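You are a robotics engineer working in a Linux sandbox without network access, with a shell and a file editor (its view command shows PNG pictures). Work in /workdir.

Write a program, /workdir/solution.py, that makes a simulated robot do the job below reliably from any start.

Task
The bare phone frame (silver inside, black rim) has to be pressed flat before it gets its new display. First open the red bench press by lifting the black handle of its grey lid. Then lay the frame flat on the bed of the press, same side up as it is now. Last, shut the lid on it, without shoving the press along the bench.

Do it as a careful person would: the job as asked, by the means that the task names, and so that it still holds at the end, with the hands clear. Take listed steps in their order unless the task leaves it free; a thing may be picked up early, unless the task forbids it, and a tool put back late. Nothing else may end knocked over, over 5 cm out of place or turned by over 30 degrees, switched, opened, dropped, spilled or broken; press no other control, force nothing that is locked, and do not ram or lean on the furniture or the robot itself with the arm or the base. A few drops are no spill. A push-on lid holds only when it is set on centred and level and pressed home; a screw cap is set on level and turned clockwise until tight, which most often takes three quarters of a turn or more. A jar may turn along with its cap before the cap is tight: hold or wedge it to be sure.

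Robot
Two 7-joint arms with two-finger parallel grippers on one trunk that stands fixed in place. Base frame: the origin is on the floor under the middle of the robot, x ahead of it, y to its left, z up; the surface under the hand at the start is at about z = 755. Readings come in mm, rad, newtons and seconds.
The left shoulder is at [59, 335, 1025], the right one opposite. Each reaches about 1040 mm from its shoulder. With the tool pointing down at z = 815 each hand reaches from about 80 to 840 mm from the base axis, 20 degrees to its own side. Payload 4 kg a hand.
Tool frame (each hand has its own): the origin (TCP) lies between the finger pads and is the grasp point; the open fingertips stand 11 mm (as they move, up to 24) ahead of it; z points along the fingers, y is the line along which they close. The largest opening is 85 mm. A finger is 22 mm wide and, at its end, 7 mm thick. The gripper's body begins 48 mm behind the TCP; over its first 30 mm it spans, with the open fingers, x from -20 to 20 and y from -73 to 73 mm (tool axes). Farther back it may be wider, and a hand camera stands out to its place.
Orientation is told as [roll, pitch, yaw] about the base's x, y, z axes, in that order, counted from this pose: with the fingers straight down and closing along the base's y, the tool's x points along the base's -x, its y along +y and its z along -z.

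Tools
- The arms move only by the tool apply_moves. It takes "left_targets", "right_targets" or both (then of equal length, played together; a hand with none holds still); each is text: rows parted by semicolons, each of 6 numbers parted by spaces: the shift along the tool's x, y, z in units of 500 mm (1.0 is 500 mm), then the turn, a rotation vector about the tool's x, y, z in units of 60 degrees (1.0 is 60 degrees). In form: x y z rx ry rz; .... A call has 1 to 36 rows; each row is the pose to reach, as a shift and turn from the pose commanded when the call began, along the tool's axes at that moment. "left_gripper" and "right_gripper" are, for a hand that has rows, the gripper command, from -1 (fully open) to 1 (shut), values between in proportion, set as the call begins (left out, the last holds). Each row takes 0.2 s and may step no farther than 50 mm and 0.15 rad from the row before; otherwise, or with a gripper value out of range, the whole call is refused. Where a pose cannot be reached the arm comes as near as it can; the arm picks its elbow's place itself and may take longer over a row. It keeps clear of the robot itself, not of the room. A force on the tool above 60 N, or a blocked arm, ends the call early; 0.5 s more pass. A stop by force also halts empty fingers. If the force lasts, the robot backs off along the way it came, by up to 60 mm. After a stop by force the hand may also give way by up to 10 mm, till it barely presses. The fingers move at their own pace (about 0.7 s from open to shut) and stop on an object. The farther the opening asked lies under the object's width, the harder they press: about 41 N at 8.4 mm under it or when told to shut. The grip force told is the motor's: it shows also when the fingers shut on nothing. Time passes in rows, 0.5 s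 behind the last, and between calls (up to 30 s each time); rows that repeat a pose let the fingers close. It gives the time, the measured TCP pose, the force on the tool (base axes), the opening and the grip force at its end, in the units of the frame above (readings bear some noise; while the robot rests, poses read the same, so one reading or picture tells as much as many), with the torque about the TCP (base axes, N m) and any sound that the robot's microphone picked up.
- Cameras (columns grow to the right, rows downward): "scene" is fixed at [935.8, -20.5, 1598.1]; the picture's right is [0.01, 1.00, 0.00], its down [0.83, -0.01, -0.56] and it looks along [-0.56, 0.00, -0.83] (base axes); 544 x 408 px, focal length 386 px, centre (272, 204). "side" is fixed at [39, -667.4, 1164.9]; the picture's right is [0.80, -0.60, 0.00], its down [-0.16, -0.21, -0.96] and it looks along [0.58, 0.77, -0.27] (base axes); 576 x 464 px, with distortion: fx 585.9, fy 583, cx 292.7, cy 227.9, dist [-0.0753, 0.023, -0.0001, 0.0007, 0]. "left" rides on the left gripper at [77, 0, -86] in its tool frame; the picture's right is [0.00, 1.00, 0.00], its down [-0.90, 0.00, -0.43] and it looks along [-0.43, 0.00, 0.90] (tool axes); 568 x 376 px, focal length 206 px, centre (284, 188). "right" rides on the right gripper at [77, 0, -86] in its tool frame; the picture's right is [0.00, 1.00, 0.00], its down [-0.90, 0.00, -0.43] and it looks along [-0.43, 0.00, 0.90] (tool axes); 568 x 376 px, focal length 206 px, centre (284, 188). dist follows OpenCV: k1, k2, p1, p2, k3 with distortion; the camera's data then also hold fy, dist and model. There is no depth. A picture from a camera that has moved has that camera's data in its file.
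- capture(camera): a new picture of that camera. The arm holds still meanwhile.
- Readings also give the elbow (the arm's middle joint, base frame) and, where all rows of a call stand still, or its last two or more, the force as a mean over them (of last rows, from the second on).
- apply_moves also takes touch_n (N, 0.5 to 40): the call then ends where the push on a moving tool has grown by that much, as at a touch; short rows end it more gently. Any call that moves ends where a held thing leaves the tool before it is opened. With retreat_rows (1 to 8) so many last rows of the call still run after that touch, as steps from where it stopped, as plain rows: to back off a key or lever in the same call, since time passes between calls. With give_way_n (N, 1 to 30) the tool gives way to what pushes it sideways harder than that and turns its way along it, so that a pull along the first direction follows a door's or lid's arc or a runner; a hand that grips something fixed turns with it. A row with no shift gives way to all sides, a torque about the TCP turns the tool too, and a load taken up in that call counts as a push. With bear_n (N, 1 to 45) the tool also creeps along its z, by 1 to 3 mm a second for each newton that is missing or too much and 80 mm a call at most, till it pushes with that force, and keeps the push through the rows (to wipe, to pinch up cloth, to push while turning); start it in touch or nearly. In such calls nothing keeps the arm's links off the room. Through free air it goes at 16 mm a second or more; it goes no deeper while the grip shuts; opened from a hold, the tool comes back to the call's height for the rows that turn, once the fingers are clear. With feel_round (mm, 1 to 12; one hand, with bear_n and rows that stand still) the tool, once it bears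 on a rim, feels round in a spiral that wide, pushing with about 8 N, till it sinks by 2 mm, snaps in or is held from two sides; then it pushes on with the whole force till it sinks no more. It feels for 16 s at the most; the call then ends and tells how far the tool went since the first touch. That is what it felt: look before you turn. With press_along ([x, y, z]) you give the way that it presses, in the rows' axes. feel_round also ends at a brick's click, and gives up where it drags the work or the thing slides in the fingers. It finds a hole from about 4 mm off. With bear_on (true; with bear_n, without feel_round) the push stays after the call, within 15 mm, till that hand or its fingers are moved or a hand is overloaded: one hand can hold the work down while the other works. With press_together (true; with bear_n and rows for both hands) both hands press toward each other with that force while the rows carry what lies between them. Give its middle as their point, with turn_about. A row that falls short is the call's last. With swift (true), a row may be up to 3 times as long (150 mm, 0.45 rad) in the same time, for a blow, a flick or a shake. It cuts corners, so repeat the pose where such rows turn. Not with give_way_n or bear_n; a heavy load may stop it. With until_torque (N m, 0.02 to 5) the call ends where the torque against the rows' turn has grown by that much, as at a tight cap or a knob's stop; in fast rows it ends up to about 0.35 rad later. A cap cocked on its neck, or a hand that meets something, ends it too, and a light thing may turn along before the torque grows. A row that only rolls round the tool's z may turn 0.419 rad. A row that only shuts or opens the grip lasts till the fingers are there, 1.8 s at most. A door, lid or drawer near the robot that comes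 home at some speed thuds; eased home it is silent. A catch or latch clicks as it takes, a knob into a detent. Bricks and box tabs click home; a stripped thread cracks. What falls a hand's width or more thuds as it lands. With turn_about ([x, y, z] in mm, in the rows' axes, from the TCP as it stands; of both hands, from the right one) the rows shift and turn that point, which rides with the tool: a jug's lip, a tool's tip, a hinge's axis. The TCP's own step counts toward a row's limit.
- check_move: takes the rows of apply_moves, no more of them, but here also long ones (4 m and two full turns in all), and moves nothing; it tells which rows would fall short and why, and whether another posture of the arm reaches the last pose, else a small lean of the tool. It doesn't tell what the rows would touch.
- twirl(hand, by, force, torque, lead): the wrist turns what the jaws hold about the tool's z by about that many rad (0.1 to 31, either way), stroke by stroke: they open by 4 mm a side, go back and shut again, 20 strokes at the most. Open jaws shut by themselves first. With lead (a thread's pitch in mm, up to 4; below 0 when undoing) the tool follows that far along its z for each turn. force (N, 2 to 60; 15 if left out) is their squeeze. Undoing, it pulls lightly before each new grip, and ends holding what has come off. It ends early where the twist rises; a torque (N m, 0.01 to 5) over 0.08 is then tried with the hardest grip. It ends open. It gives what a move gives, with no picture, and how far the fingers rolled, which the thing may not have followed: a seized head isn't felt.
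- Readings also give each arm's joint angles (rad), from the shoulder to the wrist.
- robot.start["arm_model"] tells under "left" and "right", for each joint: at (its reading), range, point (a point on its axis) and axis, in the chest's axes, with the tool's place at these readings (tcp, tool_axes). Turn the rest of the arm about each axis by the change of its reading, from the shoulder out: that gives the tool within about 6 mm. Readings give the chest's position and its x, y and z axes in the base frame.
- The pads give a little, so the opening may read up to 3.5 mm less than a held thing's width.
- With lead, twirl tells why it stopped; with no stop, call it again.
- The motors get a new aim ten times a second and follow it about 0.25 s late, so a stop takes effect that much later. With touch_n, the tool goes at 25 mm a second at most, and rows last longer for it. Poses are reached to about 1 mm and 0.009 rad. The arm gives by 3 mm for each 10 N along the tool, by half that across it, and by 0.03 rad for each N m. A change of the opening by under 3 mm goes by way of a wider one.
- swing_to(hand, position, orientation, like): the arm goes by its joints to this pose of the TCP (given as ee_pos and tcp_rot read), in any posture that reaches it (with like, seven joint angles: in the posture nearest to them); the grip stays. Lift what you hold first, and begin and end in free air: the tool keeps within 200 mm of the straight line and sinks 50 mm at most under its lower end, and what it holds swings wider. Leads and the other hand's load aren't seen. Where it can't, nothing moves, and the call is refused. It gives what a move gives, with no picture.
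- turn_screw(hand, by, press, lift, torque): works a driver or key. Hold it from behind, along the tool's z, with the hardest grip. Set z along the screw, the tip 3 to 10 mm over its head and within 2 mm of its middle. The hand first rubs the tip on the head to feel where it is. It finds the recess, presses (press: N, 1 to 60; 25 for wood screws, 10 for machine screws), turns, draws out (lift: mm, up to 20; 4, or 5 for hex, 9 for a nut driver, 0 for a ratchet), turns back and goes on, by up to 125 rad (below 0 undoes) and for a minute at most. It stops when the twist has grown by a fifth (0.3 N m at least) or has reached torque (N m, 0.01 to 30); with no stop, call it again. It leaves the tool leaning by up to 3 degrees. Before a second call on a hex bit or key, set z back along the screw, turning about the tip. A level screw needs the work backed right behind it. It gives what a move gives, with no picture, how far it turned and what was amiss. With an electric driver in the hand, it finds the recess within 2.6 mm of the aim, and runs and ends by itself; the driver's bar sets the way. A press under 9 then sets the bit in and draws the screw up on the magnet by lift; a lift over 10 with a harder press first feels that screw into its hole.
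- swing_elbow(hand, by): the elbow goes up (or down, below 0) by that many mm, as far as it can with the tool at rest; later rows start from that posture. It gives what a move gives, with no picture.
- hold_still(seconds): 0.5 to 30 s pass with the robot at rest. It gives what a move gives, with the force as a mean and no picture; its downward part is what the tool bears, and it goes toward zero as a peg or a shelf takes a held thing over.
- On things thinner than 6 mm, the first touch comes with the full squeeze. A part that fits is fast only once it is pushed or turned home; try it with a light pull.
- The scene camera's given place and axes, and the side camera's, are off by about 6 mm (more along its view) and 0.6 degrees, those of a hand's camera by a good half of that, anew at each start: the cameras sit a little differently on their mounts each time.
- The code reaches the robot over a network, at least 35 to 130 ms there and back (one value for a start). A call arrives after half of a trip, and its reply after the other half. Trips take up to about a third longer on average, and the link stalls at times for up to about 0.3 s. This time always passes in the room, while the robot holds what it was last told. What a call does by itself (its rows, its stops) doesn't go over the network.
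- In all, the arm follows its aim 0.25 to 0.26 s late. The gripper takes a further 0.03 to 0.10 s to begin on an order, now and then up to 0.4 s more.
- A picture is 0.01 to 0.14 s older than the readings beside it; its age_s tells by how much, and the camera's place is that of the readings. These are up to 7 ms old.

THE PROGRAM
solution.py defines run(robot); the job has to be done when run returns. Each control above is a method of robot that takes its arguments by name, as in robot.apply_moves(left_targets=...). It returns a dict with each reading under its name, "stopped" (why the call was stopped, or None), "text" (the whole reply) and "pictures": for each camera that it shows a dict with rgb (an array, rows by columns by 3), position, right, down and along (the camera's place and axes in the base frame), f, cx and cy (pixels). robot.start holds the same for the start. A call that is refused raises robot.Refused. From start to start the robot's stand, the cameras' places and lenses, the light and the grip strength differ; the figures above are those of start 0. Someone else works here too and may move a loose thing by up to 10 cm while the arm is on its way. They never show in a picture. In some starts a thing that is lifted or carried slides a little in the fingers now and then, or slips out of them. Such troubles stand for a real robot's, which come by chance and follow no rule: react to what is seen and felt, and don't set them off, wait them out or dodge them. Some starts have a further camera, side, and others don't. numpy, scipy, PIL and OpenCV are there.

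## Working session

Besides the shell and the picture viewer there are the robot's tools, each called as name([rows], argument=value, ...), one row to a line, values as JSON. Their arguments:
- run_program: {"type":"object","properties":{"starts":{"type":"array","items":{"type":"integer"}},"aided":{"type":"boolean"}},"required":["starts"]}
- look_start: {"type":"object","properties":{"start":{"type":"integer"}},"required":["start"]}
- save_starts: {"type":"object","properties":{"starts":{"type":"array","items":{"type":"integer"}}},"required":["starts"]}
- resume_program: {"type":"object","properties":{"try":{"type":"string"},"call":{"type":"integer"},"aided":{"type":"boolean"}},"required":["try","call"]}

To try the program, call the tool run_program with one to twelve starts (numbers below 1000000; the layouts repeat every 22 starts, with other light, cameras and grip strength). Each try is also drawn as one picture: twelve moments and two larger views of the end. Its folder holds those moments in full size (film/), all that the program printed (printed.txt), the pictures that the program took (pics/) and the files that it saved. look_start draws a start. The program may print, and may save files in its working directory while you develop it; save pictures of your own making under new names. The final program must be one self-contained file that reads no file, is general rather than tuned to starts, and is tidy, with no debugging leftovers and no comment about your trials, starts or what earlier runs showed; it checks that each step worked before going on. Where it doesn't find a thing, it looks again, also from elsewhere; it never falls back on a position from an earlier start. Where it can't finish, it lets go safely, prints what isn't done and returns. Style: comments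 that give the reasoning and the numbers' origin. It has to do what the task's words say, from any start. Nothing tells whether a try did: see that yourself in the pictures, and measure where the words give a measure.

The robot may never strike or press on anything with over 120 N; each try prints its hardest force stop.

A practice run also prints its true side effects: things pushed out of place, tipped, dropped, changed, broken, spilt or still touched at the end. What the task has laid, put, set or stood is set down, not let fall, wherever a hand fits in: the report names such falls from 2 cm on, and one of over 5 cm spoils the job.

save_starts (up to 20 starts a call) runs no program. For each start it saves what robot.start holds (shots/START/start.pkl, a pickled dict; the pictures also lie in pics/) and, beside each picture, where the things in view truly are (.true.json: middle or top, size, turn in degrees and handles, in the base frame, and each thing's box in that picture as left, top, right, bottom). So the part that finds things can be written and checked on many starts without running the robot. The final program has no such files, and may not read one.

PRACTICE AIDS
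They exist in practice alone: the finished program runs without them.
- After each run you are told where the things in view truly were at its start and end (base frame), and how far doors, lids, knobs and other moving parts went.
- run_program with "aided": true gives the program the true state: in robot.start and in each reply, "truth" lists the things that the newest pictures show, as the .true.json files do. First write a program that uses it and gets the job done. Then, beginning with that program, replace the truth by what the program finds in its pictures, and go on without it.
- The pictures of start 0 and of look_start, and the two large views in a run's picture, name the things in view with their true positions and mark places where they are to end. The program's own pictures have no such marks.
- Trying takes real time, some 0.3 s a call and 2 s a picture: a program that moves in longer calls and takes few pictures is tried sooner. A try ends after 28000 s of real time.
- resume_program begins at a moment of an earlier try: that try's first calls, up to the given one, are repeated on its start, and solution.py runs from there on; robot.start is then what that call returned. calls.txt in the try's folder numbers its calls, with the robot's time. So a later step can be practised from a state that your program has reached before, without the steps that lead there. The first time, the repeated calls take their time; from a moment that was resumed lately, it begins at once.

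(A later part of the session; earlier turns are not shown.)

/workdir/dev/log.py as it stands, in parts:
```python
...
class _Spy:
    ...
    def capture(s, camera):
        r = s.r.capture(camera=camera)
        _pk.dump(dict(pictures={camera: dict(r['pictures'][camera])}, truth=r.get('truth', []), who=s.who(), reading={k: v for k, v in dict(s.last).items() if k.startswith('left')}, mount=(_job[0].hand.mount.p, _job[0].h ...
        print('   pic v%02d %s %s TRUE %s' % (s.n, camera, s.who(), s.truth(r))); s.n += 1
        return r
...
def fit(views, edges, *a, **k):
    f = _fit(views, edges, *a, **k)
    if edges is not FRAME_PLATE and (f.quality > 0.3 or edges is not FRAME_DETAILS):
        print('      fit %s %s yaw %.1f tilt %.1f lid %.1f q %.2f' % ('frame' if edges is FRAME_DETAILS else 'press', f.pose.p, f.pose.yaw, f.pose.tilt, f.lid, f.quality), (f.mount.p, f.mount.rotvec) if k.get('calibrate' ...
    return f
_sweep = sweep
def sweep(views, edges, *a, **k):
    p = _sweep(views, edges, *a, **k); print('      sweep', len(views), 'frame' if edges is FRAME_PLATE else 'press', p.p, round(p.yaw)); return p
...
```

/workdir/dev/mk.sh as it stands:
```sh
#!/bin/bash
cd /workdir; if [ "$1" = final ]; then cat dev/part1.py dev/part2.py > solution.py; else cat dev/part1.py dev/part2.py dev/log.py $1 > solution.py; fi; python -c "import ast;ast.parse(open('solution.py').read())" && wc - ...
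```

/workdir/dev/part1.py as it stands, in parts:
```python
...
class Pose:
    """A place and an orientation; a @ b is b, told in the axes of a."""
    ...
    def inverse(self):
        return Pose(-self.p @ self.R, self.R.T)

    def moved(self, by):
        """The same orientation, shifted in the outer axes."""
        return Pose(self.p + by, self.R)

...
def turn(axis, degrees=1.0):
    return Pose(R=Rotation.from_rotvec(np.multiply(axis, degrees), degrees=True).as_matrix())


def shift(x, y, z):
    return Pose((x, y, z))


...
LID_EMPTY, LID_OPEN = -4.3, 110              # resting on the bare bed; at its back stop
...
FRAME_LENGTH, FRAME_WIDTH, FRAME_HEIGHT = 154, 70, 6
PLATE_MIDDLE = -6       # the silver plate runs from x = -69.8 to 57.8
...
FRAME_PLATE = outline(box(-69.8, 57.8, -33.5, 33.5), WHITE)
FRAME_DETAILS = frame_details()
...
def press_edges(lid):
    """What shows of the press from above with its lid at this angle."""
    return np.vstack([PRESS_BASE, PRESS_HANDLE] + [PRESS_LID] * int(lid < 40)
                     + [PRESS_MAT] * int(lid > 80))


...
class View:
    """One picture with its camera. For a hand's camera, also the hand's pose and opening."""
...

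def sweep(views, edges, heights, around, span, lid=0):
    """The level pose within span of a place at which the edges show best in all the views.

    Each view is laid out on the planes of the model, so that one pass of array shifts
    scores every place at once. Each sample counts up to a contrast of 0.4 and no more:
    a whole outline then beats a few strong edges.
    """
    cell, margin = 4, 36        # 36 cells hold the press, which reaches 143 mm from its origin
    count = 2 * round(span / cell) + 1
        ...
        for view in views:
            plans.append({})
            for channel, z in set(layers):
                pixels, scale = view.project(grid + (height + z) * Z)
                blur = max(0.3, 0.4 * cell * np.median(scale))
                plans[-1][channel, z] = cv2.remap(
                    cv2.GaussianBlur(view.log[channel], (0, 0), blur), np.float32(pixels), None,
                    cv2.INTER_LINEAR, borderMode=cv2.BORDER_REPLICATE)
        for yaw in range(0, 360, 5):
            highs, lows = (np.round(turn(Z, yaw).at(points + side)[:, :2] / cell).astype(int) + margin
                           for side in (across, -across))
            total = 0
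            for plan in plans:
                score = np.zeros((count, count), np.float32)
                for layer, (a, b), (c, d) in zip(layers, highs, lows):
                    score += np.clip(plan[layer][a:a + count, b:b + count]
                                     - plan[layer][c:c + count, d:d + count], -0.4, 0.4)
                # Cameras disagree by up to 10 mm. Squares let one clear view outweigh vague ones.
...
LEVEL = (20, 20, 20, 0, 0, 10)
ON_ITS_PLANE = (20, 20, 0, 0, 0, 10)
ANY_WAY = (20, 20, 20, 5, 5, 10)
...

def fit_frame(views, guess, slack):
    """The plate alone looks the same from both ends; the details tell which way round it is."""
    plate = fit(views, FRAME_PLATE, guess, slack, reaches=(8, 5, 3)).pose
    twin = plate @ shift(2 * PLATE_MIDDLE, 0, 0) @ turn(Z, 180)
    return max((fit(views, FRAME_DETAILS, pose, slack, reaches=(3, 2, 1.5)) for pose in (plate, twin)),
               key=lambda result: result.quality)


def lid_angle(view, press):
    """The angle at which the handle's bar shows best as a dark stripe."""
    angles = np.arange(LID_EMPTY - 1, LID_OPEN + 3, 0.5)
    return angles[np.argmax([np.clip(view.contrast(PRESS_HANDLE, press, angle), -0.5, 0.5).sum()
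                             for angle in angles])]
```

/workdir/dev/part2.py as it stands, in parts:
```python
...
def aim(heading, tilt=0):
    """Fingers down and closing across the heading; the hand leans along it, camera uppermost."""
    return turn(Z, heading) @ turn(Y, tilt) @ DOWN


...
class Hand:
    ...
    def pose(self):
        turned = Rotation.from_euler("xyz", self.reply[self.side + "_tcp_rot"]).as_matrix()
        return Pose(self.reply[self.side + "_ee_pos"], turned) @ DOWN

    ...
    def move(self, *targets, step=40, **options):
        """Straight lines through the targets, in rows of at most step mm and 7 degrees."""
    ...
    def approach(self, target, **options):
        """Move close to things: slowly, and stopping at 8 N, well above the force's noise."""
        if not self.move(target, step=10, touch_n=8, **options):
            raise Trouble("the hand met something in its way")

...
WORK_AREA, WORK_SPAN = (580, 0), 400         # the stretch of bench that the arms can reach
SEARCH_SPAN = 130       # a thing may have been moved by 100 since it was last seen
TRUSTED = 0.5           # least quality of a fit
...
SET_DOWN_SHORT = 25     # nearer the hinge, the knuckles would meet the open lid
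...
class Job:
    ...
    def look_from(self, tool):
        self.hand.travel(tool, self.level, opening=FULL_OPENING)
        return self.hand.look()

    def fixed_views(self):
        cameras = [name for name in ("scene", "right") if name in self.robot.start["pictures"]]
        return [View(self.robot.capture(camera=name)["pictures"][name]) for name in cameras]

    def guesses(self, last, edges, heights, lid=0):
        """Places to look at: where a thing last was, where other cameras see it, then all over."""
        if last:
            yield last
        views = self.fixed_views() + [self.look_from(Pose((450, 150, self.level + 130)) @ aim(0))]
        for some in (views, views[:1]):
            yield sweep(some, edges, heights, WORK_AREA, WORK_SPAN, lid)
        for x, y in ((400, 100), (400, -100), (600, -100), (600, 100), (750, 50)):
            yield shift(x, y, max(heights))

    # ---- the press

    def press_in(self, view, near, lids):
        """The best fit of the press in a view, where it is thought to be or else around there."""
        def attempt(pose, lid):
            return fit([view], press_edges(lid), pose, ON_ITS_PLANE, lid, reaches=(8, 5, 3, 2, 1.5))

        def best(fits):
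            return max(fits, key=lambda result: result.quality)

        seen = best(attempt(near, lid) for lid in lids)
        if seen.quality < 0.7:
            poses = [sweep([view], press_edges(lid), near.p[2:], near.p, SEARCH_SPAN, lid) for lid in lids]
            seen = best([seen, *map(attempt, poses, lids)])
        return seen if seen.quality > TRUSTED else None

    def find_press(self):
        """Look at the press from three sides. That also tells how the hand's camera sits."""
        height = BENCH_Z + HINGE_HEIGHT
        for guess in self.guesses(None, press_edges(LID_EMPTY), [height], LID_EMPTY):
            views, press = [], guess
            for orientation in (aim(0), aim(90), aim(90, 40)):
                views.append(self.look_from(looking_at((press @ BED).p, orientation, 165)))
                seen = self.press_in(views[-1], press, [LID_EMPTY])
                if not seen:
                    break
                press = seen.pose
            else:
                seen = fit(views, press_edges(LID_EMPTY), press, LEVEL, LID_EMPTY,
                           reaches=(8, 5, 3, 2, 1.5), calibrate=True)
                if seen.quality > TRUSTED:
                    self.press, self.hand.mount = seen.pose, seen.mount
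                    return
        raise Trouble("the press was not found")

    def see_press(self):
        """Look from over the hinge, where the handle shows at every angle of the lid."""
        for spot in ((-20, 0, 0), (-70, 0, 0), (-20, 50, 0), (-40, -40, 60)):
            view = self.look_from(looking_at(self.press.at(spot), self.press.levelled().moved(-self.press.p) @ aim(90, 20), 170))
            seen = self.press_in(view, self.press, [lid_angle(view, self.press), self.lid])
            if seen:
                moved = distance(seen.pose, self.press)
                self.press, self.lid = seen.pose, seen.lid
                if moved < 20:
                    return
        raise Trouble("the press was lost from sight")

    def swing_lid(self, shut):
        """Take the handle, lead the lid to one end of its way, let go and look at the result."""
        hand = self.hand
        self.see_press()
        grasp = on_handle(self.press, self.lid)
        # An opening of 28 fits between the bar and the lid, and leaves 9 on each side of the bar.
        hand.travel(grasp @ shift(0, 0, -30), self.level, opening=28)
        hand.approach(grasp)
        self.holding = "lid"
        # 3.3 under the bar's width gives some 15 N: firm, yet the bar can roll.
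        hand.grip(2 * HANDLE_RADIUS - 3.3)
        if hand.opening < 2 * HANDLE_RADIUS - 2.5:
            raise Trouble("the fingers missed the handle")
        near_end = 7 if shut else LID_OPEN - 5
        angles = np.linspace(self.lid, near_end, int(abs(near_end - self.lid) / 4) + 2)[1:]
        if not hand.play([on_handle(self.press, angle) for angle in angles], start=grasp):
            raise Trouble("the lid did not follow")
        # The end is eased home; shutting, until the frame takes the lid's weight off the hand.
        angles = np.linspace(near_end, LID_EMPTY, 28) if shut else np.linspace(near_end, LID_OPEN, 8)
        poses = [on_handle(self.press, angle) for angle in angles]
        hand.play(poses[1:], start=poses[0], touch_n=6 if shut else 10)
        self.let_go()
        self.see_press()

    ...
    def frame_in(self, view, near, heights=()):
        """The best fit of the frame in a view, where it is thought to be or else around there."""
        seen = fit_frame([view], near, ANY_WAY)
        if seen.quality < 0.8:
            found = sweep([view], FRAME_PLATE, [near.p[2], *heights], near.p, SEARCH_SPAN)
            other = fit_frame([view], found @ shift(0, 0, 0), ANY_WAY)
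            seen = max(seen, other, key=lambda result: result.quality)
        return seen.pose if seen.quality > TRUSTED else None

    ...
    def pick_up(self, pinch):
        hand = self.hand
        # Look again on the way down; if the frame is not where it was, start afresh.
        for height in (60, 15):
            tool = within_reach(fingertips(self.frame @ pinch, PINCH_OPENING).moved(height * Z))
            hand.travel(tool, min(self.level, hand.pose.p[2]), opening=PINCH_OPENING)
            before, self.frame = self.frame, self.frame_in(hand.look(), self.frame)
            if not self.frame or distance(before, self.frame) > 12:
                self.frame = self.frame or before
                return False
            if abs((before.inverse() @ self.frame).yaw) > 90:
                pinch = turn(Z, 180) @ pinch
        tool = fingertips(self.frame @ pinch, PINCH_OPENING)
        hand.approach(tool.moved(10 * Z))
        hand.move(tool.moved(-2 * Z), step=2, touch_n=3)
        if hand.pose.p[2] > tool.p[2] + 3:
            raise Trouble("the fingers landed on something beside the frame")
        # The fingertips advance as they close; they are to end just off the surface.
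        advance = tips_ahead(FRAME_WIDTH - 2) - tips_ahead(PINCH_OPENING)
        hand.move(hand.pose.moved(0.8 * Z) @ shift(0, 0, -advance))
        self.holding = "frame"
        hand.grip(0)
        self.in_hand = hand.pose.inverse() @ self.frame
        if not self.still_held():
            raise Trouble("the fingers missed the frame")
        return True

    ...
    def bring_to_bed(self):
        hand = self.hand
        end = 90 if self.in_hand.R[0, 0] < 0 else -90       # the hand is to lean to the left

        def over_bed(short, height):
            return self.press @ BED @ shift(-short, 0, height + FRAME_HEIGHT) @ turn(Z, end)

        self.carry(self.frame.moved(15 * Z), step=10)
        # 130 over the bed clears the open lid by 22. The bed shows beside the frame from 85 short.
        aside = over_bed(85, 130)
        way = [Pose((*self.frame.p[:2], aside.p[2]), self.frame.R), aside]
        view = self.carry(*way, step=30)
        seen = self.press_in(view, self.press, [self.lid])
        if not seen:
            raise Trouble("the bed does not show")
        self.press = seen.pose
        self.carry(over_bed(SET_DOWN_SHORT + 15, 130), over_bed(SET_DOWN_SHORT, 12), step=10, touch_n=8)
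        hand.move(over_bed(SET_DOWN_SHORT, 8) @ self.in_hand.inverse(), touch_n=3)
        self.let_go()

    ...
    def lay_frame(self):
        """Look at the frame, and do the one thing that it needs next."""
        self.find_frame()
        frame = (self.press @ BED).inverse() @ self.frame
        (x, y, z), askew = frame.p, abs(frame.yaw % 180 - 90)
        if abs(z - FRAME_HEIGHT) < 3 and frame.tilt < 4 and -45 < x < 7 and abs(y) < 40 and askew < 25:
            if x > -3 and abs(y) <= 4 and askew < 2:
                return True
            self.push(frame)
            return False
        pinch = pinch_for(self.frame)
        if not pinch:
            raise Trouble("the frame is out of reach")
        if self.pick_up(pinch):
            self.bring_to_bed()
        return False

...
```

run_program(starts=[1], aided=true)

```text
start 1: the program ran to its end; ended at 152 s after 75 calls; force stops 0; side effects: none; picture: runs/007_start1/film.png
truly, at the start (base frame, mm): press lid middle [370.0, -40.0, 790.0], turned to -4.0 degrees (shut 0.0, open 110.0); phone frame middle [695.0, -29.0, 795.0], turned 90.0 degrees; press bed top [364.0, -40.0, 774.0], turned 90.0 degrees; spray head middle [751.0, -254.0, 884.0], turned 128.0 degrees; glue tin middle [525.0, -285.0, 769.0], turned -90.0 degrees; steel screw dish middle [527.0, -200.0, 768.0], turned 90.0 degrees; spray trigger middle [765.0, -272.0, 952.0], turned to -0.0 degrees (shut 0.0, open 22.0); steel tweezers middle [523.0, 60.0, 763.0], turned 86.0 degrees; tweezer arm middle [526.0, 49.0, 763.0], turned to -0.0 degrees (shut 0.0, open 4.0); tape roll middle [662.0, -255.0, 770.0], turned 90.0 degrees; glass cleaner bottle middle [740.0, -240.0, 856.0], turned 128.0 degrees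; bonding press middle [363.0, -40.0, 777.0], turned -90.0 degrees; small black battery middle [667.0, -200.0, 762.0], turned 82.0 degrees; blue glue brush middle [505.0, -68.0, 763.0], turned 92.0 degrees; white usb adapter middle [762.0, -290.0, 763.0], turned 90.0 degrees; laptop lid middle [729.0, 18.0, 788.0], turned to -0.0 degrees (shut 0.0, open 130.0)
truly, at the end (base frame, mm): press lid middle [369.0, -40.0, 793.0], turned to -0.3 degrees (shut 0.0, open 110.0); phone frame middle [364.0, -39.0, 778.0], turned 90.0 degrees; press bed top [364.0, -40.0, 774.0], turned 90.0 degrees; bonding press middle [363.0, -40.0, 777.0], turned -90.0 degrees; steel tweezers middle [523.0, 60.0, 763.0], turned 86.0 degrees; tweezer arm middle [526.0, 49.0, 763.0], turned to -0.0 degrees (shut 0.0, open 4.0); blue glue brush middle [505.0, -68.0, 763.0], turned 92.0 degrees; glue tin middle [525.0, -285.0, 769.0], turned -90.0 degrees; steel screw dish middle [527.0, -200.0, 768.0], turned 90.0 degrees; spray head middle [751.0, -254.0, 884.0], turned 128.0 degrees; spray trigger middle [765.0, -272.0, 952.0], turned to -0.0 degrees (shut 0.0, open 22.0); laptop lid middle [729.0, 18.0, 788.0], turned to -0.0 degrees (shut 0.0, open 130.0); grey laptop middle [729.0, 18.0, 771.0], turned 85.0 degrees; tape roll middle [662.0, -255.0, 770.0], turned 90.0 degrees; small black battery middle [667.0, -200.0, 762.0], turned 82.0 degrees; wireless charging pad middle [530.0, -600.0, 770.0], turned -90.0 degrees
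truly, parts that move: press lid turns from 0 (shut) to 110 (open) degrees: -4 at the start, -4 to 110 on the way, -0.3 at the end; spray trigger turns from 0 (shut) to 22 (open) degrees: -0 at the start, -0 to -0 on the way, -0 at the end; tweezer arm turns from 0 (shut) to 4 (open) degrees: -0 at the start, -0 to -0 on the way, -0 at the end; laptop lid turns from 0 (shut) to 130 (open) degrees: -0 at the start, -0 to -0 on the way, -0 at the end; new phone display flex cable turns from 0 (shut) to 170 (open) degrees: -0 at the start, -0 to -0 on the way, -0 at the end
0.7 tilt 1.7 lid 0.0 q 0.93 
      fit frame [364.  -49.8 779. ] yaw -87.9 tilt 2.6 lid 0.0 q 0.34 
 123.5 move<travel<look_from<see_press<swing_lid<sh n5  [397.   19.7 952.9] rot[-0. 20. 90.] F[ 0. -0.  0.] w85.4 g0 q[ 0.   0.4 -0.7  1.8  0.   0.8  0.9]  
   pic v19 left look<look_from<see_press<swing_lid<shut_lid TRUE ([364.0, -39.0, 778.0], 90.0, 0) | ([417.0, -40.0, 792.0], -90.0, 110.0)
      fit press [417.9 -39.5 792.5] yaw 0.3 tilt 0.0 lid 108.2 q 0.98 
      fit press [417.9 -39.5 792.5] yaw 0.3 tilt 0.0 lid 108.2 q 0.98 
 127.0 move<travel<swing_lid<shut_lid               n5  [492.6 -39.2 938.5] rot[19. -0. 91.] F[ 1.  1. -1.] w27.7 g0 q[ 0.5  1.  -0.5  0.8  0.1  1.7  0.8]  
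 129.3 move<approach<travel<swing_lid<shut_lid      n5  [490.2 -39.  895.2] rot[19.  0. 90.] F[-1. -0. -0.] w27.7 g0 q[ 0.4  1.  -0.5  0.9  0.2  1.6  0.8]  
 131.2 move<approach<swing_lid<shut_lid             n4  [482.7 -39.  865.8] rot[19.  0. 90.] F[-0.  1.  2.] w27.7 g0 q[ 0.4  1.  -0.5  0.9  0.2  1.5  0.8]  
 133.1 grip<swing_lid<shut_lid                      n4  [482.3 -39.2 866.2] rot[19.  0. 90.] F[-3.  0.  1.] w9.8 g20 q[ 0.4  1.  -0.5  0.9  0.2  1.5  0.8]  
 138.9 swing_lid<shut_lid                           n26 [338.1 -39.3 845.3] rot[-16.  -0.  90.] F[-3. -2. -6.] w9.3 g20 q[ 1.   0.6 -0.2  1.9  0.6  0.7 -0. ]  
 144.8 swing_lid<shut_lid                           n27 [332.6 -39.3 835. ] rot[-19.  -0.  90.] F[-1. -0.  0.] w9.3 g20 q[ 1.1  0.6 -0.1  2.   0.7  0.6 -0.2] STOP:row 26 (left hand): the force on the tool changed by as much as was asked; the  ['heard: thud']
 146.4 grip<let_go<swing_lid<shut_lid               n4  [333.  -40.4 834.8] rot[-20.  -0.  90.] F[ 0. -0.  0.] w28.4 g0 q[ 1.1  0.6 -0.1  1.9  0.7  0.6 -0.2]  
 147.6 move<let_go<swing_lid<shut_lid               n3  [322.1 -40.2 862.3] rot[-20.  -0.  90.] F[-1.  1. -0.] w28.4 g0 q[ 1.1  0.5 -0.1  1.9  0.6  0.7 -0.1]  
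 149.7 move<travel<look_from<see_press<swing_lid<sh n7  [397.8  19.5 953.8] rot[-0. 20. 90.] F[ 0. -0.  1.] w85.4 g0 q[ 0.   0.4 -0.7  1.8 -0.   0.8  0.9]  
   pic v20 left look<look_from<see_press<swing_lid<shut_lid TRUE ([364.0, -39.0, 778.0], 90.0, 0) | ([417.0, -40.0, 792.0], -90.0, -0.3)
      fit press [417.5 -39.4 792.5] yaw 0.5 tilt 0.0 lid -0.9 q 0.73 
      fit press [410.4 -40.3 792.5] yaw -0.5 tilt 0.0 lid 108.3 q 0.26 
 151.7 move<_run_code<_run_module_as_main           n3  [ 398.4   20.6 1034.4] rot[-0. 20. 90.] F[-0. -0. -0.] w85.4 g0 q[-0.   0.3 -0.7  1.7 -0.1  1.   0.9]
```

```bash
cd /workdir; cut -c1-230 runs/007_start1/printed.txt | head -130
```

```text
   1.3 move<_run_code<_run_module_as_main           n3  [ 399.2 -333.7 1100.4] rot[ 0. -0.  0.] F[ 0. -1.  1.] w85.2 g0 q[-1.1  0.5 -1.6  1.6  0.5  1.6  2.6]  
   pic v00 scene fixed_views<guesses<find_press<open_lid TRUE ([695.0, -29.0, 795.0], 90.0, 0) | ([417.0, -40.0, 792.0], -90.0, -4.0)
   pic v01 right fixed_views<guesses<find_press<open_lid TRUE ([695.0, -29.0, 795.0], 90.0, 0) | ([417.0, -40.0, 792.0], -90.0, -4.0)
   2.8 move<travel<look_from<guesses<find_press<ope n2  [ 450.6  149.6 1067.1] rot[0. 0. 0.] F[ 0. -0. -1.] w85.1 g0 q[-0.2  0.5 -1.   1.4  0.4  1.5  2.3]  
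   pic v02 left look<look_from<guesses<find_press<open_lid TRUE ([695.0, -29.0, 795.0], 90.0, 0) | ([417.0, -40.0, 792.0], -90.0, -4.0)
      sweep 3 press [408. -44. 792.] 0
   8.3 move<travel<look_from<find_press<open_lid    n8  [354.9 -43.8 936.5] rot[0. 0. 0.] F[ 1.  1. -0.] w85.1 g0 q[ 0.4  0.7 -0.9  1.6  0.5  1.2  1.8]  
   pic v03 left look<look_from<find_press<open_lid TRUE ([695.0, -29.0, 795.0], 90.0, 0) | ([417.0, -40.0, 792.0], -90.0, -4.0)
      fit press [414.  -38.1 792. ] yaw -0.1 tilt 0.0 lid -3.8 q 0.88 
  12.1 move<travel<look_from<find_press<open_lid    n14 [360.  -38.2 941.6] rot[-0. -0. 90.] F[-0. -0. -0.] w85.1 g0 q[ 0.6  0.5 -0.5  1.6  0.3  1.1  0.4]  
   pic v04 left look<look_from<find_press<open_lid TRUE ([695.0, -29.0, 795.0], 90.0, 0) | ([417.0, -40.0, 792.0], -90.0, -4.0)
      fit press [415.7 -43.6 792. ] yaw -0.1 tilt 0.0 lid -3.6 q 0.84 
  15.3 move<travel<look_from<find_press<open_lid    n7  [362.5  62.1 936.4] rot[ 0. 40. 90.] F[-0.  0. -0.] w85.1 g0 q[-0.6  0.6 -1.1  2.2 -0.3  0.4  1.5]  
  17.4 move<approach<travel<look_from<find_press<op n4  [361.7  62.7 900.2] rot[ 0. 40. 90.] F[-0.  0.  0.] w85.1 g0 q[-0.5  0.7 -1.1  2.2 -0.3  0.3  1.5]  
   pic v05 left look<look_from<find_press<open_lid TRUE ([695.0, -29.0, 795.0], 90.0, 0) | ([417.0, -40.0, 792.0], -90.0, -4.0)
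      fit press [415. -43. 792.] yaw -0.4 tilt 0.0 lid -2.7 q 0.68 
      sweep 1 press [415.7 -43.6 792. ] 0
      fit press [415. -43. 792.] yaw -0.4 tilt 0.0 lid -2.8 q 0.68 
      fit press [417.5 -39.5 792.5] yaw 0.4 tilt 0.0 lid -4.3 q 0.83 (array([-1.6,  2.3,  2. ]), array([-0.2,  0. , -0.5]))
  20.7 move<travel<look_from<see_press<swing_lid<op n4  [396.4  19.  952.6] rot[-0. 20. 90.] F[-0.  0. -0.] w85.1 g0 q[ 0.   0.4 -0.7  1.8 -0.   0.8  0.9]  
   pic v06 left look<look_from<see_press<swing_lid<open_lid TRUE ([695.0, -29.0, 795.0], 90.0, 0) | ([417.0, -40.0, 792.0], -90.0, -4.0)
      fit press [417.5 -39.6 792.5] yaw 0.4 tilt 0.0 lid -4.3 q 0.69 
      fit press [417.5 -39.6 792.5] yaw 0.4 tilt 0.0 lid -4.4 q 0.69 
      sweep 1 press [417.5 -39.5 792.5] 0
      sweep 1 press [417.5 -39.5 792.5] 0
      fit press [417.5 -39.6 792.5] yaw 0.4 tilt 0.0 lid -4.4 q 0.70 
      fit press [417.5 -39.6 792.5] yaw 0.4 tilt 0.0 lid -4.4 q 0.70 
  25.1 move<travel<swing_lid<open_lid               n6  [320.2 -40.6 937.7] rot[-20.   0.  91.] F[ 0. -0. -1.] w28.0 g0 q[ 1.   0.4 -0.2  1.8  0.5  0.9  0. ]  
  28.8 move<approach<travel<swing_lid<open_lid      n8  [319.7 -40.7 858.7] rot[-20.  -0.  91.] F[-0.  1.  0.] w28.0 g0 q[ 1.1  0.5 -0.1  1.9  0.6  0.7 -0.1]  
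  30.6 move<approach<swing_lid<open_lid             n3  [330.8 -40.7 830.6] rot[-20.   0.  90.] F[1. 0. 1.] w28.0 g0 q[ 1.1  0.6 -0.1  2.   0.7  0.6 -0.2]  
  32.3 grip<swing_lid<open_lid                      n4  [329.5 -40.5 831.4] rot[-20.   0.  90.] F[-3. -1.  0.] w9.4 g10 q[ 1.1  0.6 -0.1  2.   0.7  0.6 -0.2]  
  38.6 swing_lid<open_lid                           n28 [479.6 -40.3 869.1] rot[18.  1. 89.] F[ 1. -4. -0.] w10.2 g21 q[ 0.4  1.  -0.5  1.   0.2  1.5  0.8]  ['heard: thud']
  40.6 swing_lid<open_lid                           n7  [482.2 -40.3 866.5] rot[20.  1. 89.] F[-3. -3.  2.] w9.6 g21 q[ 0.4  1.  -0.5  0.9  0.1  1.5  0.8]  
  42.7 grip<let_go<swing_lid<open_lid               n4  [482.2 -40.2 866.5] rot[20.  1. 89.] F[-0.  1.  1.] w28.4 g0 q[ 0.4  1.  -0.5  0.9  0.1  1.5  0.8]  
  44.1 move<let_go<swing_lid<open_lid               n4  [494.7 -39.2 893.7] rot[20.  0. 90.] F[ 0. -0. -0.] w28.4 g0 q[ 0.4  1.  -0.4  0.8  0.1  1.6  0.8]  
  46.4 move<travel<look_from<see_press<swing_lid<op n7  [396.5  17.9 952. ] rot[-0. 20. 90.] F[ 0. -1. -0.] w85.2 g0 q[ 0.1  0.4 -0.6  1.8 -0.   0.8  0.9]  
   pic v07 left look<look_from<see_press<swing_lid<open_lid TRUE ([695.0, -29.0, 795.0], 90.0, 0) | ([417.0, -40.0, 792.0], -90.0, 110.0)
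      fit press [418.3 -39.3 792.5] yaw 0.4 tilt 0.0 lid 108.0 q 0.98 
      fit press [419.  -39.4 792.5] yaw 0.2 tilt 0.0 lid -1.2 q 0.26 
   pic v08 scene fixed_views<guesses<find_frame<lay_frame TRUE ([695.0, -29.0, 795.0], 90.0, 0) | ([417.0, -40.0, 792.0], -90.0, 110.0)
   pic v09 right fixed_views<guesses<find_frame<lay_frame TRUE ([695.0, -29.0, 795.0], 90.0, 0) | ([417.0, -40.0, 792.0], -90.0, 110.0)
  51.3 move<travel<look_from<guesses<find_frame<lay n15 [ 450.2  151.4 1066.5] rot[0. 0. 0.] F[0. 0. 0.] w85.2 g0 q[-0.2  0.4 -1.   1.4  0.4  1.5  2.4]  
   pic v10 left look<look_from<guesses<find_frame<lay_frame TRUE ([695.0, -29.0, 795.0], 90.0, 0) | ([417.0, -40.0, 792.0], -90.0, 110.0)
      sweep 3 frame [684.  -24.  799.5] 90
  57.4 move<travel<look_from<find_frame<lay_frame   n15 [683.7  49.8 940. ] rot[ 0. 35. 90.] F[ 0. -0.  0.] w85.2 g0 q[-0.1  1.  -0.7  0.9 -0.1  1.1  1.3]  
  59.4 move<approach<travel<look_from<find_frame<la n4  [685.4  50.7 905.6] rot[ 0. 35. 90.] F[ 0. -1. -1.] w85.2 g0 q[-0.1  1.  -0.7  1.  -0.1  1.1  1.4]  
   pic v11 left look<look_from<find_frame<lay_frame TRUE ([695.0, -29.0, 795.0], 90.0, 0) | ([417.0, -40.0, 792.0], None, 110.0)
      fit frame [689.3 -28.9 785. ] yaw 90.2 tilt 16.2 lid 0.0 q 0.64 
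      fit frame [692.1 -39.5 787.1] yaw -88.6 tilt 20.3 lid 0.0 q 0.41 
      sweep 1 frame [696.  -32.  799.5] 90
      fit frame [694.4 -28.6 799.6] yaw 90.3 tilt 1.2 lid 0.0 q 1.00 
      fit frame [692.7 -40.3 798.9] yaw -89.6 tilt 0.5 lid 0.0 q 0.45 
  62.5 move<travel<pick_up<lay_frame                n4  [695.1 -29.6 904.9] rot[ 0. 34. 90.] F[1. 2. 0.] w80.3 g0 q[ 0.1  1.1 -0.6  0.8 -0.   1.1  1.2]  
  64.5 move<approach<travel<pick_up<lay_frame       n4  [693.4 -31.2 869.4] rot[ 1. 34. 90.] F[0. 0. 0.] w80.3 g0 q[ 0.1  1.1 -0.6  0.8 -0.   1.1  1.3]  
   pic v12 left look<pick_up<lay_frame TRUE ([695.0, -29.0, 795.0], 90.0, 0) | ([417.0, -40.0, 792.0], None, 110.0)
      fit frame [694.6 -29.6 799.2] yaw 90.3 tilt 0.7 lid 0.0 q 1.00 
      fit frame [693.8 -42.1 799.3] yaw -89.5 tilt 6.8 lid 0.0 q 0.32 
  66.1 move<travel<pick_up<lay_frame                n2  [694.5 -31.5 870.6] rot[ 1. 35. 91.] F[-0. -1.  0.] w80.3 g0 q[ 0.1  1.1 -0.6  0.8 -0.   1.   1.3]  
  68.6 move<approach<travel<pick_up<lay_frame       n5  [695.1 -30.7 824.5] rot[ 1. 35. 91.] F[-0.  0.  0.] w80.3 g0 q[ 0.1  1.2 -0.6  0.9 -0.   1.   1.3]  
   pic v13 left look<pick_up<lay_frame TRUE ([695.0, -29.0, 795.0], 90.0, 0) | ([417.0, -40.0, 792.0], None, 110.0)
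      fit frame [694.4 -29.7 798.1] yaw 90.3 tilt 0.5 lid 0.0 q 1.00 
      fit frame [693.7 -42.6 798.2] yaw -89.4 tilt 5.3 lid 0.0 q 0.38 
  69.9 move<approach<pick_up<lay_frame              n1  [693.9 -31.1 820. ] rot[ 0. 35. 90.] F[ 0. -1.  0.] w80.3 g0 q[ 0.1  1.2 -0.6  0.9 -0.   1.   1.3]  
  71.9 move<pick_up<lay_frame                       n7  [694.9 -31.4 808.8] rot[ 0. 35. 90.] F[-1.  0.  2.] w80.3 g1 q[ 0.1  1.2 -0.6  0.9 -0.   0.9  1.3]  
  72.8 move<pick_up<lay_frame                       n1  [695.  -29.3 809.6] rot[ 1. 35. 91.] F[-1. -0.  0.] w80.3 g0 q[ 0.1  1.2 -0.6  0.9 -0.   0.9  1.3]  
  74.6 grip<pick_up<lay_frame                       n4  [695.2 -29.8 811.8] rot[ 0. 35. 91.] F[-0.  0.  3.] w70.4 g34 q[ 0.1  1.2 -0.6  0.9 -0.   0.9  1.3]  
  75.7 move<carry<bring_to_bed<lay_frame            n2  [695.  -29.9 824.9] rot[ 0. 35. 91.] F[ 0. -0. -0.] w70.4 g34 q[ 0.1  1.2 -0.6  0.9 -0.   1.   1.3]  
   pic v14 left look<carry<bring_to_bed<lay_frame TRUE ([695.0, -31.0, 808.0], 90.0, 0) | ([417.0, -40.0, 792.0], None, 110.0)
      fit frame [695.1 -31.  810.8] yaw 90.5 tilt 0.9 lid 0.0 q 0.96 
      fit frame [694.2 -43.9 811.2] yaw -89.2 tilt 5.4 lid 0.0 q 0.38 
  80.4 move<carry<bring_to_bed<lay_frame            n18 [280.4 -39.  924.9] rot[-0. 35. 90.] F[-0.  0. -0.] w70.4 g35 q[-0.   0.4 -1.   2.2 -0.3  0.2  1. ]  
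   pic v15 left look<carry<bring_to_bed<lay_frame TRUE ([281.0, -40.0, 908.0], 90.0, 0) | ([417.0, -40.0, 792.0], -90.0, 110.0)
      fit frame [280.5 -39.7 910.1] yaw 90.3 tilt 0.4 lid 0.0 q 0.96 
      fit frame [279.9 -52.5 910.4] yaw -89.5 tilt 4.5 lid 0.0 q 0.32 
      fit press [417.  -38.9 792.5] yaw 0.2 tilt 0.0 lid 96.9 q 0.68 
      sweep 1 press [314.3 -39.3 792.5] 180
      fit press [317.  -39.3 792.5] yaw -179.8 tilt 0.0 lid 108.0 q 0.48 
  88.4 move<carry<bring_to_bed<lay_frame            n17 [338.5 -37.9 808.2] rot[-1. 34. 89.] F[-0. -0. -1.] w70.4 g35 q[ 0.1  0.8 -0.7  2.2 -0.1 -0.1  1.1]  
   pic v16 left look<carry<bring_to_bed<lay_frame TRUE ([339.0, -38.0, 791.0], 90.0, 1) | ([417.0, -40.0, 792.0], -90.0, 110.0)
      fit frame [338.9 -38.8 794.1] yaw 90.4 tilt 0.4 lid 0.0 q 0.96 
      fit frame [338.  -51.9 794.5] yaw -89.4 tilt 7.1 lid 0.0 q 0.32 
  89.8 move<bring_to_bed<lay_frame                  n1  [338.7 -38.8 802.9] rot[-0. 35. 90.] F[ 0. -0. -1.] w70.4 g34 q[ 0.1  0.8 -0.7  2.2 -0.1 -0.1  1.1]  
  91.2 move<let_go<bring_to_bed<lay_frame           n10 [339.3 -39.  795.2] rot[-0. 35. 90.] F[-1. -1. -0.] w70.4 g34 q[ 0.1  0.8 -0.7  2.2 -0.1 -0.1  1.1] STOP:row 4 (left hand): the force on the tool changed by as much as was as
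  92.8 grip<let_go<bring_to_bed<lay_frame           n4  [338.3 -38.7 795.1] rot[-0. 35. 90.] F[-1. -0.  0.] w77.0 g0 q[ 0.1  0.8 -0.7  2.2 -0.1 -0.1  1.1]  
  93.8 move<let_go<bring_to_bed<lay_frame           n1  [337.7 -38.6 810.5] rot[-1. 35. 89.] F[ 1. -0. -0.] w77.0 g0 q[ 0.1  0.8 -0.7  2.2 -0.1 -0.1  1.1]  
  95.8 move<travel<look_from<find_frame<lay_frame   n6  [339.1  34.9 938.1] rot[ 0. 35. 90.] F[-0. -1. -0.] w85.1 g0 q[-0.4  0.5 -1.1  2.2 -0.2  0.4  1.2]  
  98.5 move<approach<travel<look_from<find_frame<la n6  [339.1  34.6 885.6] rot[ 0. 35. 90.] F[ 0.  0. -0.] w85.1 g0 q[-0.3  0.6 -1.   2.2 -0.2  0.2  1.2]  
   pic v17 left look<look_from<find_frame<lay_frame TRUE ([339.0, -39.0, 778.0], 90.0, 0) | ([417.0, -40.0, 792.0], -90.0, 110.0)
      fit frame [339.4 -38.2 783.1] yaw 90.3 tilt 1.3 lid 0.0 q 0.87 
      fit frame [341.1 -50.1 782.4] yaw -89.7 tilt 1.0 lid 0.0 q 0.45 
 103.5 move<travel<push<lay_frame                   n16 [286.2 -38.4 938.3] rot[-0. -0.  0.] F[-1. -1.  0.] w59.8 g0 q[ 0.4  0.6 -1.   1.7  0.5  1.1  1.6]  
 109.4 move<approach<travel<push<lay_frame          n14 [285.4 -37.4 806.3] rot[0. 0. 0.] F[ 0. -0. -0.] w59.8 g0 q[ 0.5  0.8 -0.8  1.9  0.7  0.8  1.4]  
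 110.5 move<approach<push<lay_frame                 n2  [285.  -38.6 795.9] rot[-0. -0.  0.] F[0. 0. 0.] w59.8 g0 q[ 0.5  0.8 -0.8  1.9  0.8  0.8  1.4]  
 113.4 move<push<lay_frame                          n11 [317.3 -38.1 795.6] rot[-0. -0.  0.] F[1. 0. 1.] w59.8 g0 q[ 0.5  0.8 -0.8  1.8  0.8  0.8  1.5]  
 114.2 move<push<lay_frame                          n1  [312.  -38.5 795.4] rot[-0. -0.  0.] F[-0. -0.  0.] w59.8 g0 q[ 0.5  0.8 -0.8  1.8  0.8  0.8  1.5]  
 118.6 move<travel<look_from<find_frame<lay_frame   n18 [364.2  33.6 937.1] rot[ 0. 34. 90.] F[-0.  0. -1.] w85.4 g0 q[-0.4  0.5 -1.   2.1 -0.2  0.5  1.2]  
 121.3 move<approach<travel<look_from<find_frame<la n6  [363.6  36.4 886.2] rot[ 0. 35. 90.] F[ 1. -1.  0.] w85.4 g0 q[-0.3  0.6 -1.   2.2 -0.1  0.3  1.3]  
   pic v18 left look<look_from<find_frame<lay_frame TRUE ([364.0, -39.0, 778.0], 90.0, 0) | ([417.0, -40.0, 792.0], -90.0, 110.0)
      fit frame [364.1 -37.9 782.8] yaw 90.7 tilt 1.7 lid 0.0 q 0.93 
      fit frame [364.  -49.8 779. ] yaw -87.9 tilt 2.6 lid 0.0 q 0.34 
 123.5 move<travel<look_from<see_press<swing_lid<sh n5  [397.   19.7 952.9] rot[-0. 20. 90.] F[ 0. -0.  0.] w85.4 g0 q[ 0.   0.4 -0.7  1.8  0.   0.8  0.9]  
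   pic v19 left look<look_from<see_press<swing_lid<shut_lid TRUE ([364.0, -39.0, 778.0], 90.0, 0) | ([417.0, -40.0, 792.0], -90.0, 110.0)
      fit press [417.9 -39.5 792.5] yaw 0.3 tilt 0.0 lid 108.2 q 0.98 
      fit press [417.9 -39.5 792.5] yaw 0.3 tilt 0.0 lid 108.2 q 0.98 
 127.0 move<travel<swing_lid<shut_lid               n5  [492.6 -39.2 938.5] rot[19. -0. 91.] F[ 1.  1. -1.] w27.7 g0 q[ 0.5  1.  -0.5  0.8  0.1  1.7  0.8]  
 129.3 move<approach<travel<swing_lid<shut_lid      n5  [490.2 -39.  895.2] rot[19.  0. 90.] F[-1. -0. -0.] w27.7 g0 q[ 0.4  1.  -0.5  0.9  0.2  1.6  0.8]  
 131.2 move<approach<swing_lid<shut_lid             n4  [482.7 -39.  865.8] rot[19.  0. 90.] F[-0.  1.  2.] w27.7 g0 q[ 0.4  1.  -0.5  0.9  0.2  1.5  0.8]  
 133.1 grip<swing_lid<shut_lid                      n4  [482.3 -39.2 866.2] rot[19.  0. 90.] F[-3.  0.  1.] w9.8 g20 q[ 0.4  1.  -0.5  0.9  0.2  1.5  0.8]  
 138.9 swing_lid<shut_lid                           n26 [338.1 -39.3 845.3] rot[-16.  -0.  90.] F[-3. -2. -6.] w9.3 g20 q[ 1.   0.6 -0.2  1.9  0.6  0.7 -0. ]  
 144.8 swing_lid<shut_lid                           n27 [332.6 -39.3 835. ] rot[-19.  -0.  90.] F[-1. -0.  0.] w9.3 g20 q[ 1.1  0.6 -0.1  2.   0.7  0.6 -0.2] STOP:row 26 (left hand): the force on the tool changed by as much as was
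 146.4 grip<let_go<swing_lid<shut_lid               n4  [333.  -40.4 834.8] rot[-20.  -0.  90.] F[ 0. -0.  0.] w28.4 g0 q[ 1.1  0.6 -0.1  1.9  0.7  0.6 -0.2]  
 147.6 move<let_go<swing_lid<shut_lid               n3  [322.1 -40.2 862.3] rot[-20.  -0.  90.] F[-1.  1. -0.] w28.4 g0 q[ 1.1  0.5 -0.1  1.9  0.6  0.7 -0.1]  
 149.7 move<travel<look_from<see_press<swing_lid<sh n7  [397.8  19.5 953.8] rot[-0. 20. 90.] F[ 0. -0.  1.] w85.4 g0 q[ 0.   0.4 -0.7  1.8 -0.   0.8  0.9]  
   pic v20 left look<look_from<see_press<swing_lid<shut_lid TRUE ([364.0, -39.0, 778.0], 90.0, 0) | ([417.0, -40.0, 792.0], -90.0, -0.3)
      fit press [417.5 -39.4 792.5] yaw 0.5 tilt 0.0 lid -0.9 q 0.73 
      fit press [410.4 -40.3 792.5] yaw -0.5 tilt 0.0 lid 108.3 q 0.26 
 151.7 move<_run_code<_run_module_as_main           n3  [ 398.4   20.6 1034.4] rot[-0. 20. 90.] F[-0. -0. -0.] w85.4 g0 q[-0.   0.3 -0.7  1.7 -0.1  1.   0.9]  
```

View /workdir/runs/007_start1/film.png

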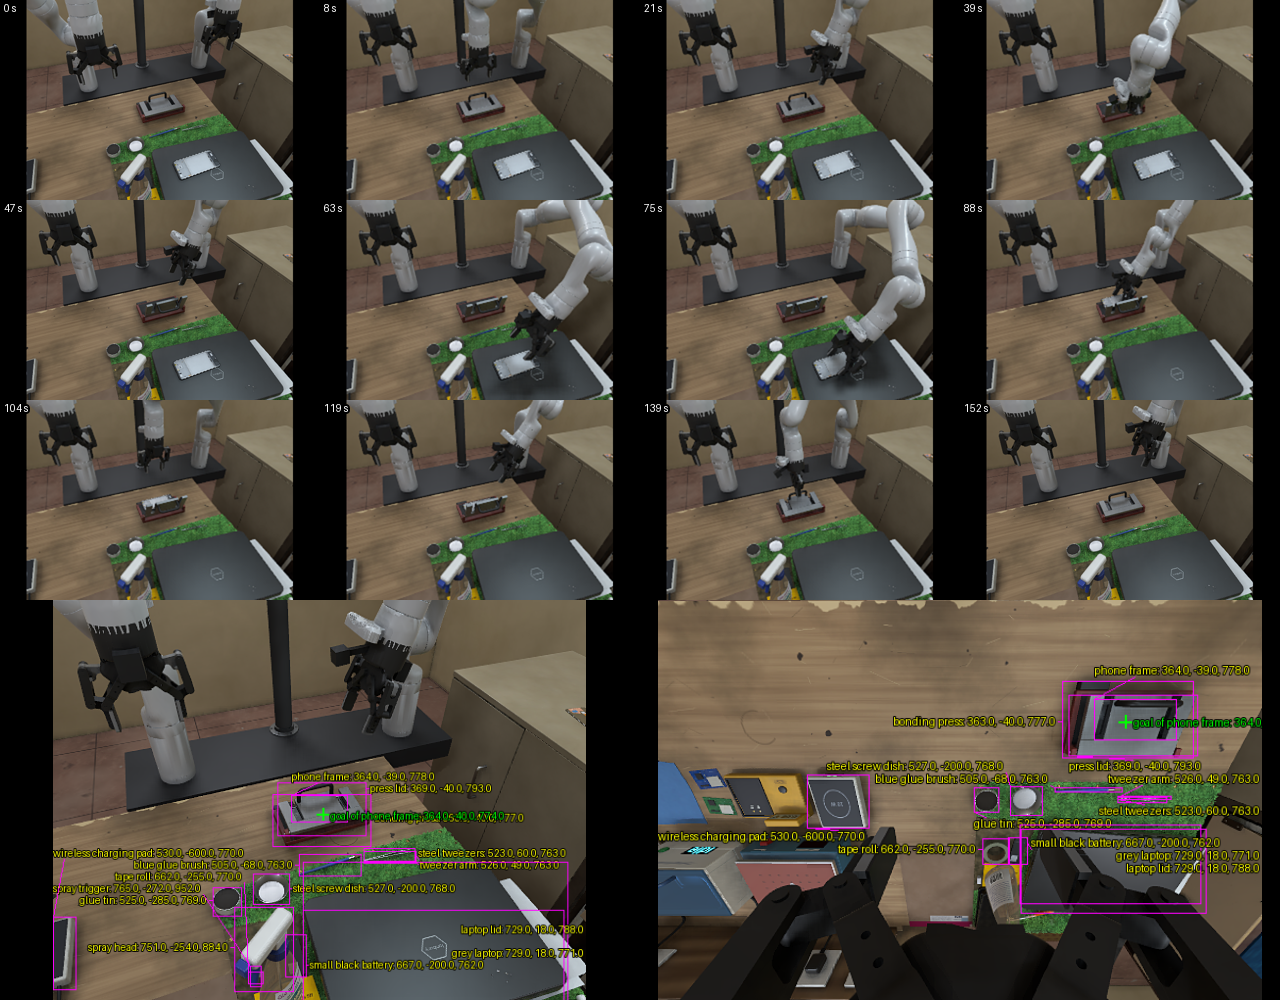

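```bash
cd /workdir; python - <<'E'
import re
p=open('dev/part1.py').read()
p=p.replace("def sweep(views, edges, heights, around, span, lid=0):","def sweep(views, edges, heights, around, span, lid=0, yaws=range(0, 360, 5)):")
p=p.replace("for yaw in range(0, 360, 5):\n            highs","for yaw in yaws:\n            highs")
old=p[p.index("def fit_frame"):p.index("def lid_angle")]
new='''def best_of(fits):
    return max(fits, key=lambda result: result.quality)


def fit_frame(view, guess):
    """Fit the plate, then the details. Only they tell which way round the frame is.

    A rough guess can lead the fit to a false slope, so it is also tried with its slope held.
    """
    plates = [fit([view], FRAME_PLATE, guess, slack, reaches=(8, 5, 3)).pose
              for slack in (LEVEL, ANY_WAY)]
    plates += [plate @ shift(2 * PLATE_MIDDLE, 0, 0) @ turn(Z, 180) for plate in plates]
    return best_of(fit([view], FRAME_DETAILS, plate, ANY_WAY, reaches=(3, 2, 1.5)) for plate in plates)


'''
p=p.replace(old,new)
open('dev/part1.py','w').write(p)

p=open('dev/part2.py').read()
old=p[p.index("    def fixed_views"):p.index("    def find_press")]
new='''    def guesses(self, last, edges, heights, lid=0):
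        """Places to look at: where a thing last was, where wide views show it, then all over."""
        if last:
            yield last
        # From here the hand's camera looks straight down on the whole work area.
        above = self.look_from(Pose((540, 180, self.level + 150)) @ aim(90, 25))
        scene = View(self.robot.capture(camera="scene")["pictures"]["scene"])
        for views in ([above, scene], [scene], [above]):
            yield sweep(views, edges, heights, WORK_AREA, WORK_SPAN, lid)
        for x, y in ((400, 100), (400, -100), (600, -100), (600, 100), (750, 50)):
            yield shift(x, y, max(heights))

    # ---- the press

    def press_in(self, view, near, lids, yaws=range(0, 360, 5)):
        """The best fit of the press in a view, where it is thought to be or else around there."""
        def attempt(pose, lid):
            return fit([view], press_edges(lid), pose, ON_ITS_PLANE, lid, reaches=(8, 5, 3, 2, 1.5))

        seen = best_of(attempt(near, lid) for lid in lids)
        if seen.quality < 0.65:
            poses = [sweep([view], press_edges(lid), near.p[2:], near.p, SEARCH_SPAN, lid, yaws) for lid in lids]
            seen = best_of([seen, *map(attempt, poses, lids)])
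        return seen if seen.quality > TRUSTED else None

'''
p=p.replace(old,new)
p=p.replace("[lid_angle(view, self.press), self.lid])","[lid_angle(view, self.press), self.lid], self.press.yaw + np.arange(-60, 61, 5))")
p=p.replace("seen = self.press_in(view, self.press, [self.lid])","seen = self.press_in(view, self.press, [self.lid], self.press.yaw + np.arange(-60, 61, 5))")
old=p[p.index("        seen = fit_frame([view], near, ANY_WAY)"):p.index("        return seen.pose if seen.quality > TRUSTED")]
new='''        seen = fit_frame(view, near)
        if seen.quality < 0.8:
            found = sweep([view], FRAME_PLATE, [near.p[2], *heights], near.p, SEARCH_SPAN)
            seen = best_of([seen, fit_frame(view, found)])
'''
p=p.replace(old,new)
p=p.replace("hand.move(tool.moved(-2 * Z), step=2, touch_n=3)","hand.move(tool.moved(-5 * Z), step=2, touch_n=3)")
p=p.replace("hand.move(hand.pose.moved(0.8 * Z) @ shift(0, 0, -advance))","hand.move(hand.pose.moved(np.clip(tool.p[2] - hand.pose.p[2], 0.8, 5) * Z) @ shift(0, 0, -advance))")
p=p.replace("abs(z - FRAME_HEIGHT) < 3 and frame.tilt < 4","abs(z - FRAME_HEIGHT) < 6 and frame.tilt < 5")
p=p.replace("near_end = 7 if shut else LID_OPEN - 5","near_end = 7 if shut else LID_OPEN - 10")
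p=p.replace("np.linspace(near_end, LID_OPEN, 8)","np.linspace(near_end, LID_OPEN, 14)")
p=p.replace("        hand.move(over_bed(SET_DOWN_SHORT, 8) @ self.in_hand.inverse(), touch_n=3)\n","        hand.approach(over_bed(SET_DOWN_SHORT, 6) @ self.in_hand.inverse())\n")
open('dev/part2.py','w').write(p)
p=open('dev/log.py').read()
p=p.replace("    if edges is not FRAME_PLATE and (f.quality > 0.3 or edges is not FRAME_DETAILS):\n","    if edges is not FRAME_PLATE and edges is not FRAME_DETAILS:\n")
p=p.replace("_sweep = sweep\n","""_ff = fit_frame
def fit_frame(*a):
    f = _ff(*a); print('      fit frame %s yaw %.1f tilt %.1f q %.2f' % (f.pose.p, f.pose.yaw, f.pose.tilt, f.quality)); return f
_sweep = sweep
""")
open('dev/log.py','w').write(p)
E
dev/mk.sh
```

```text
822 solution.py
```

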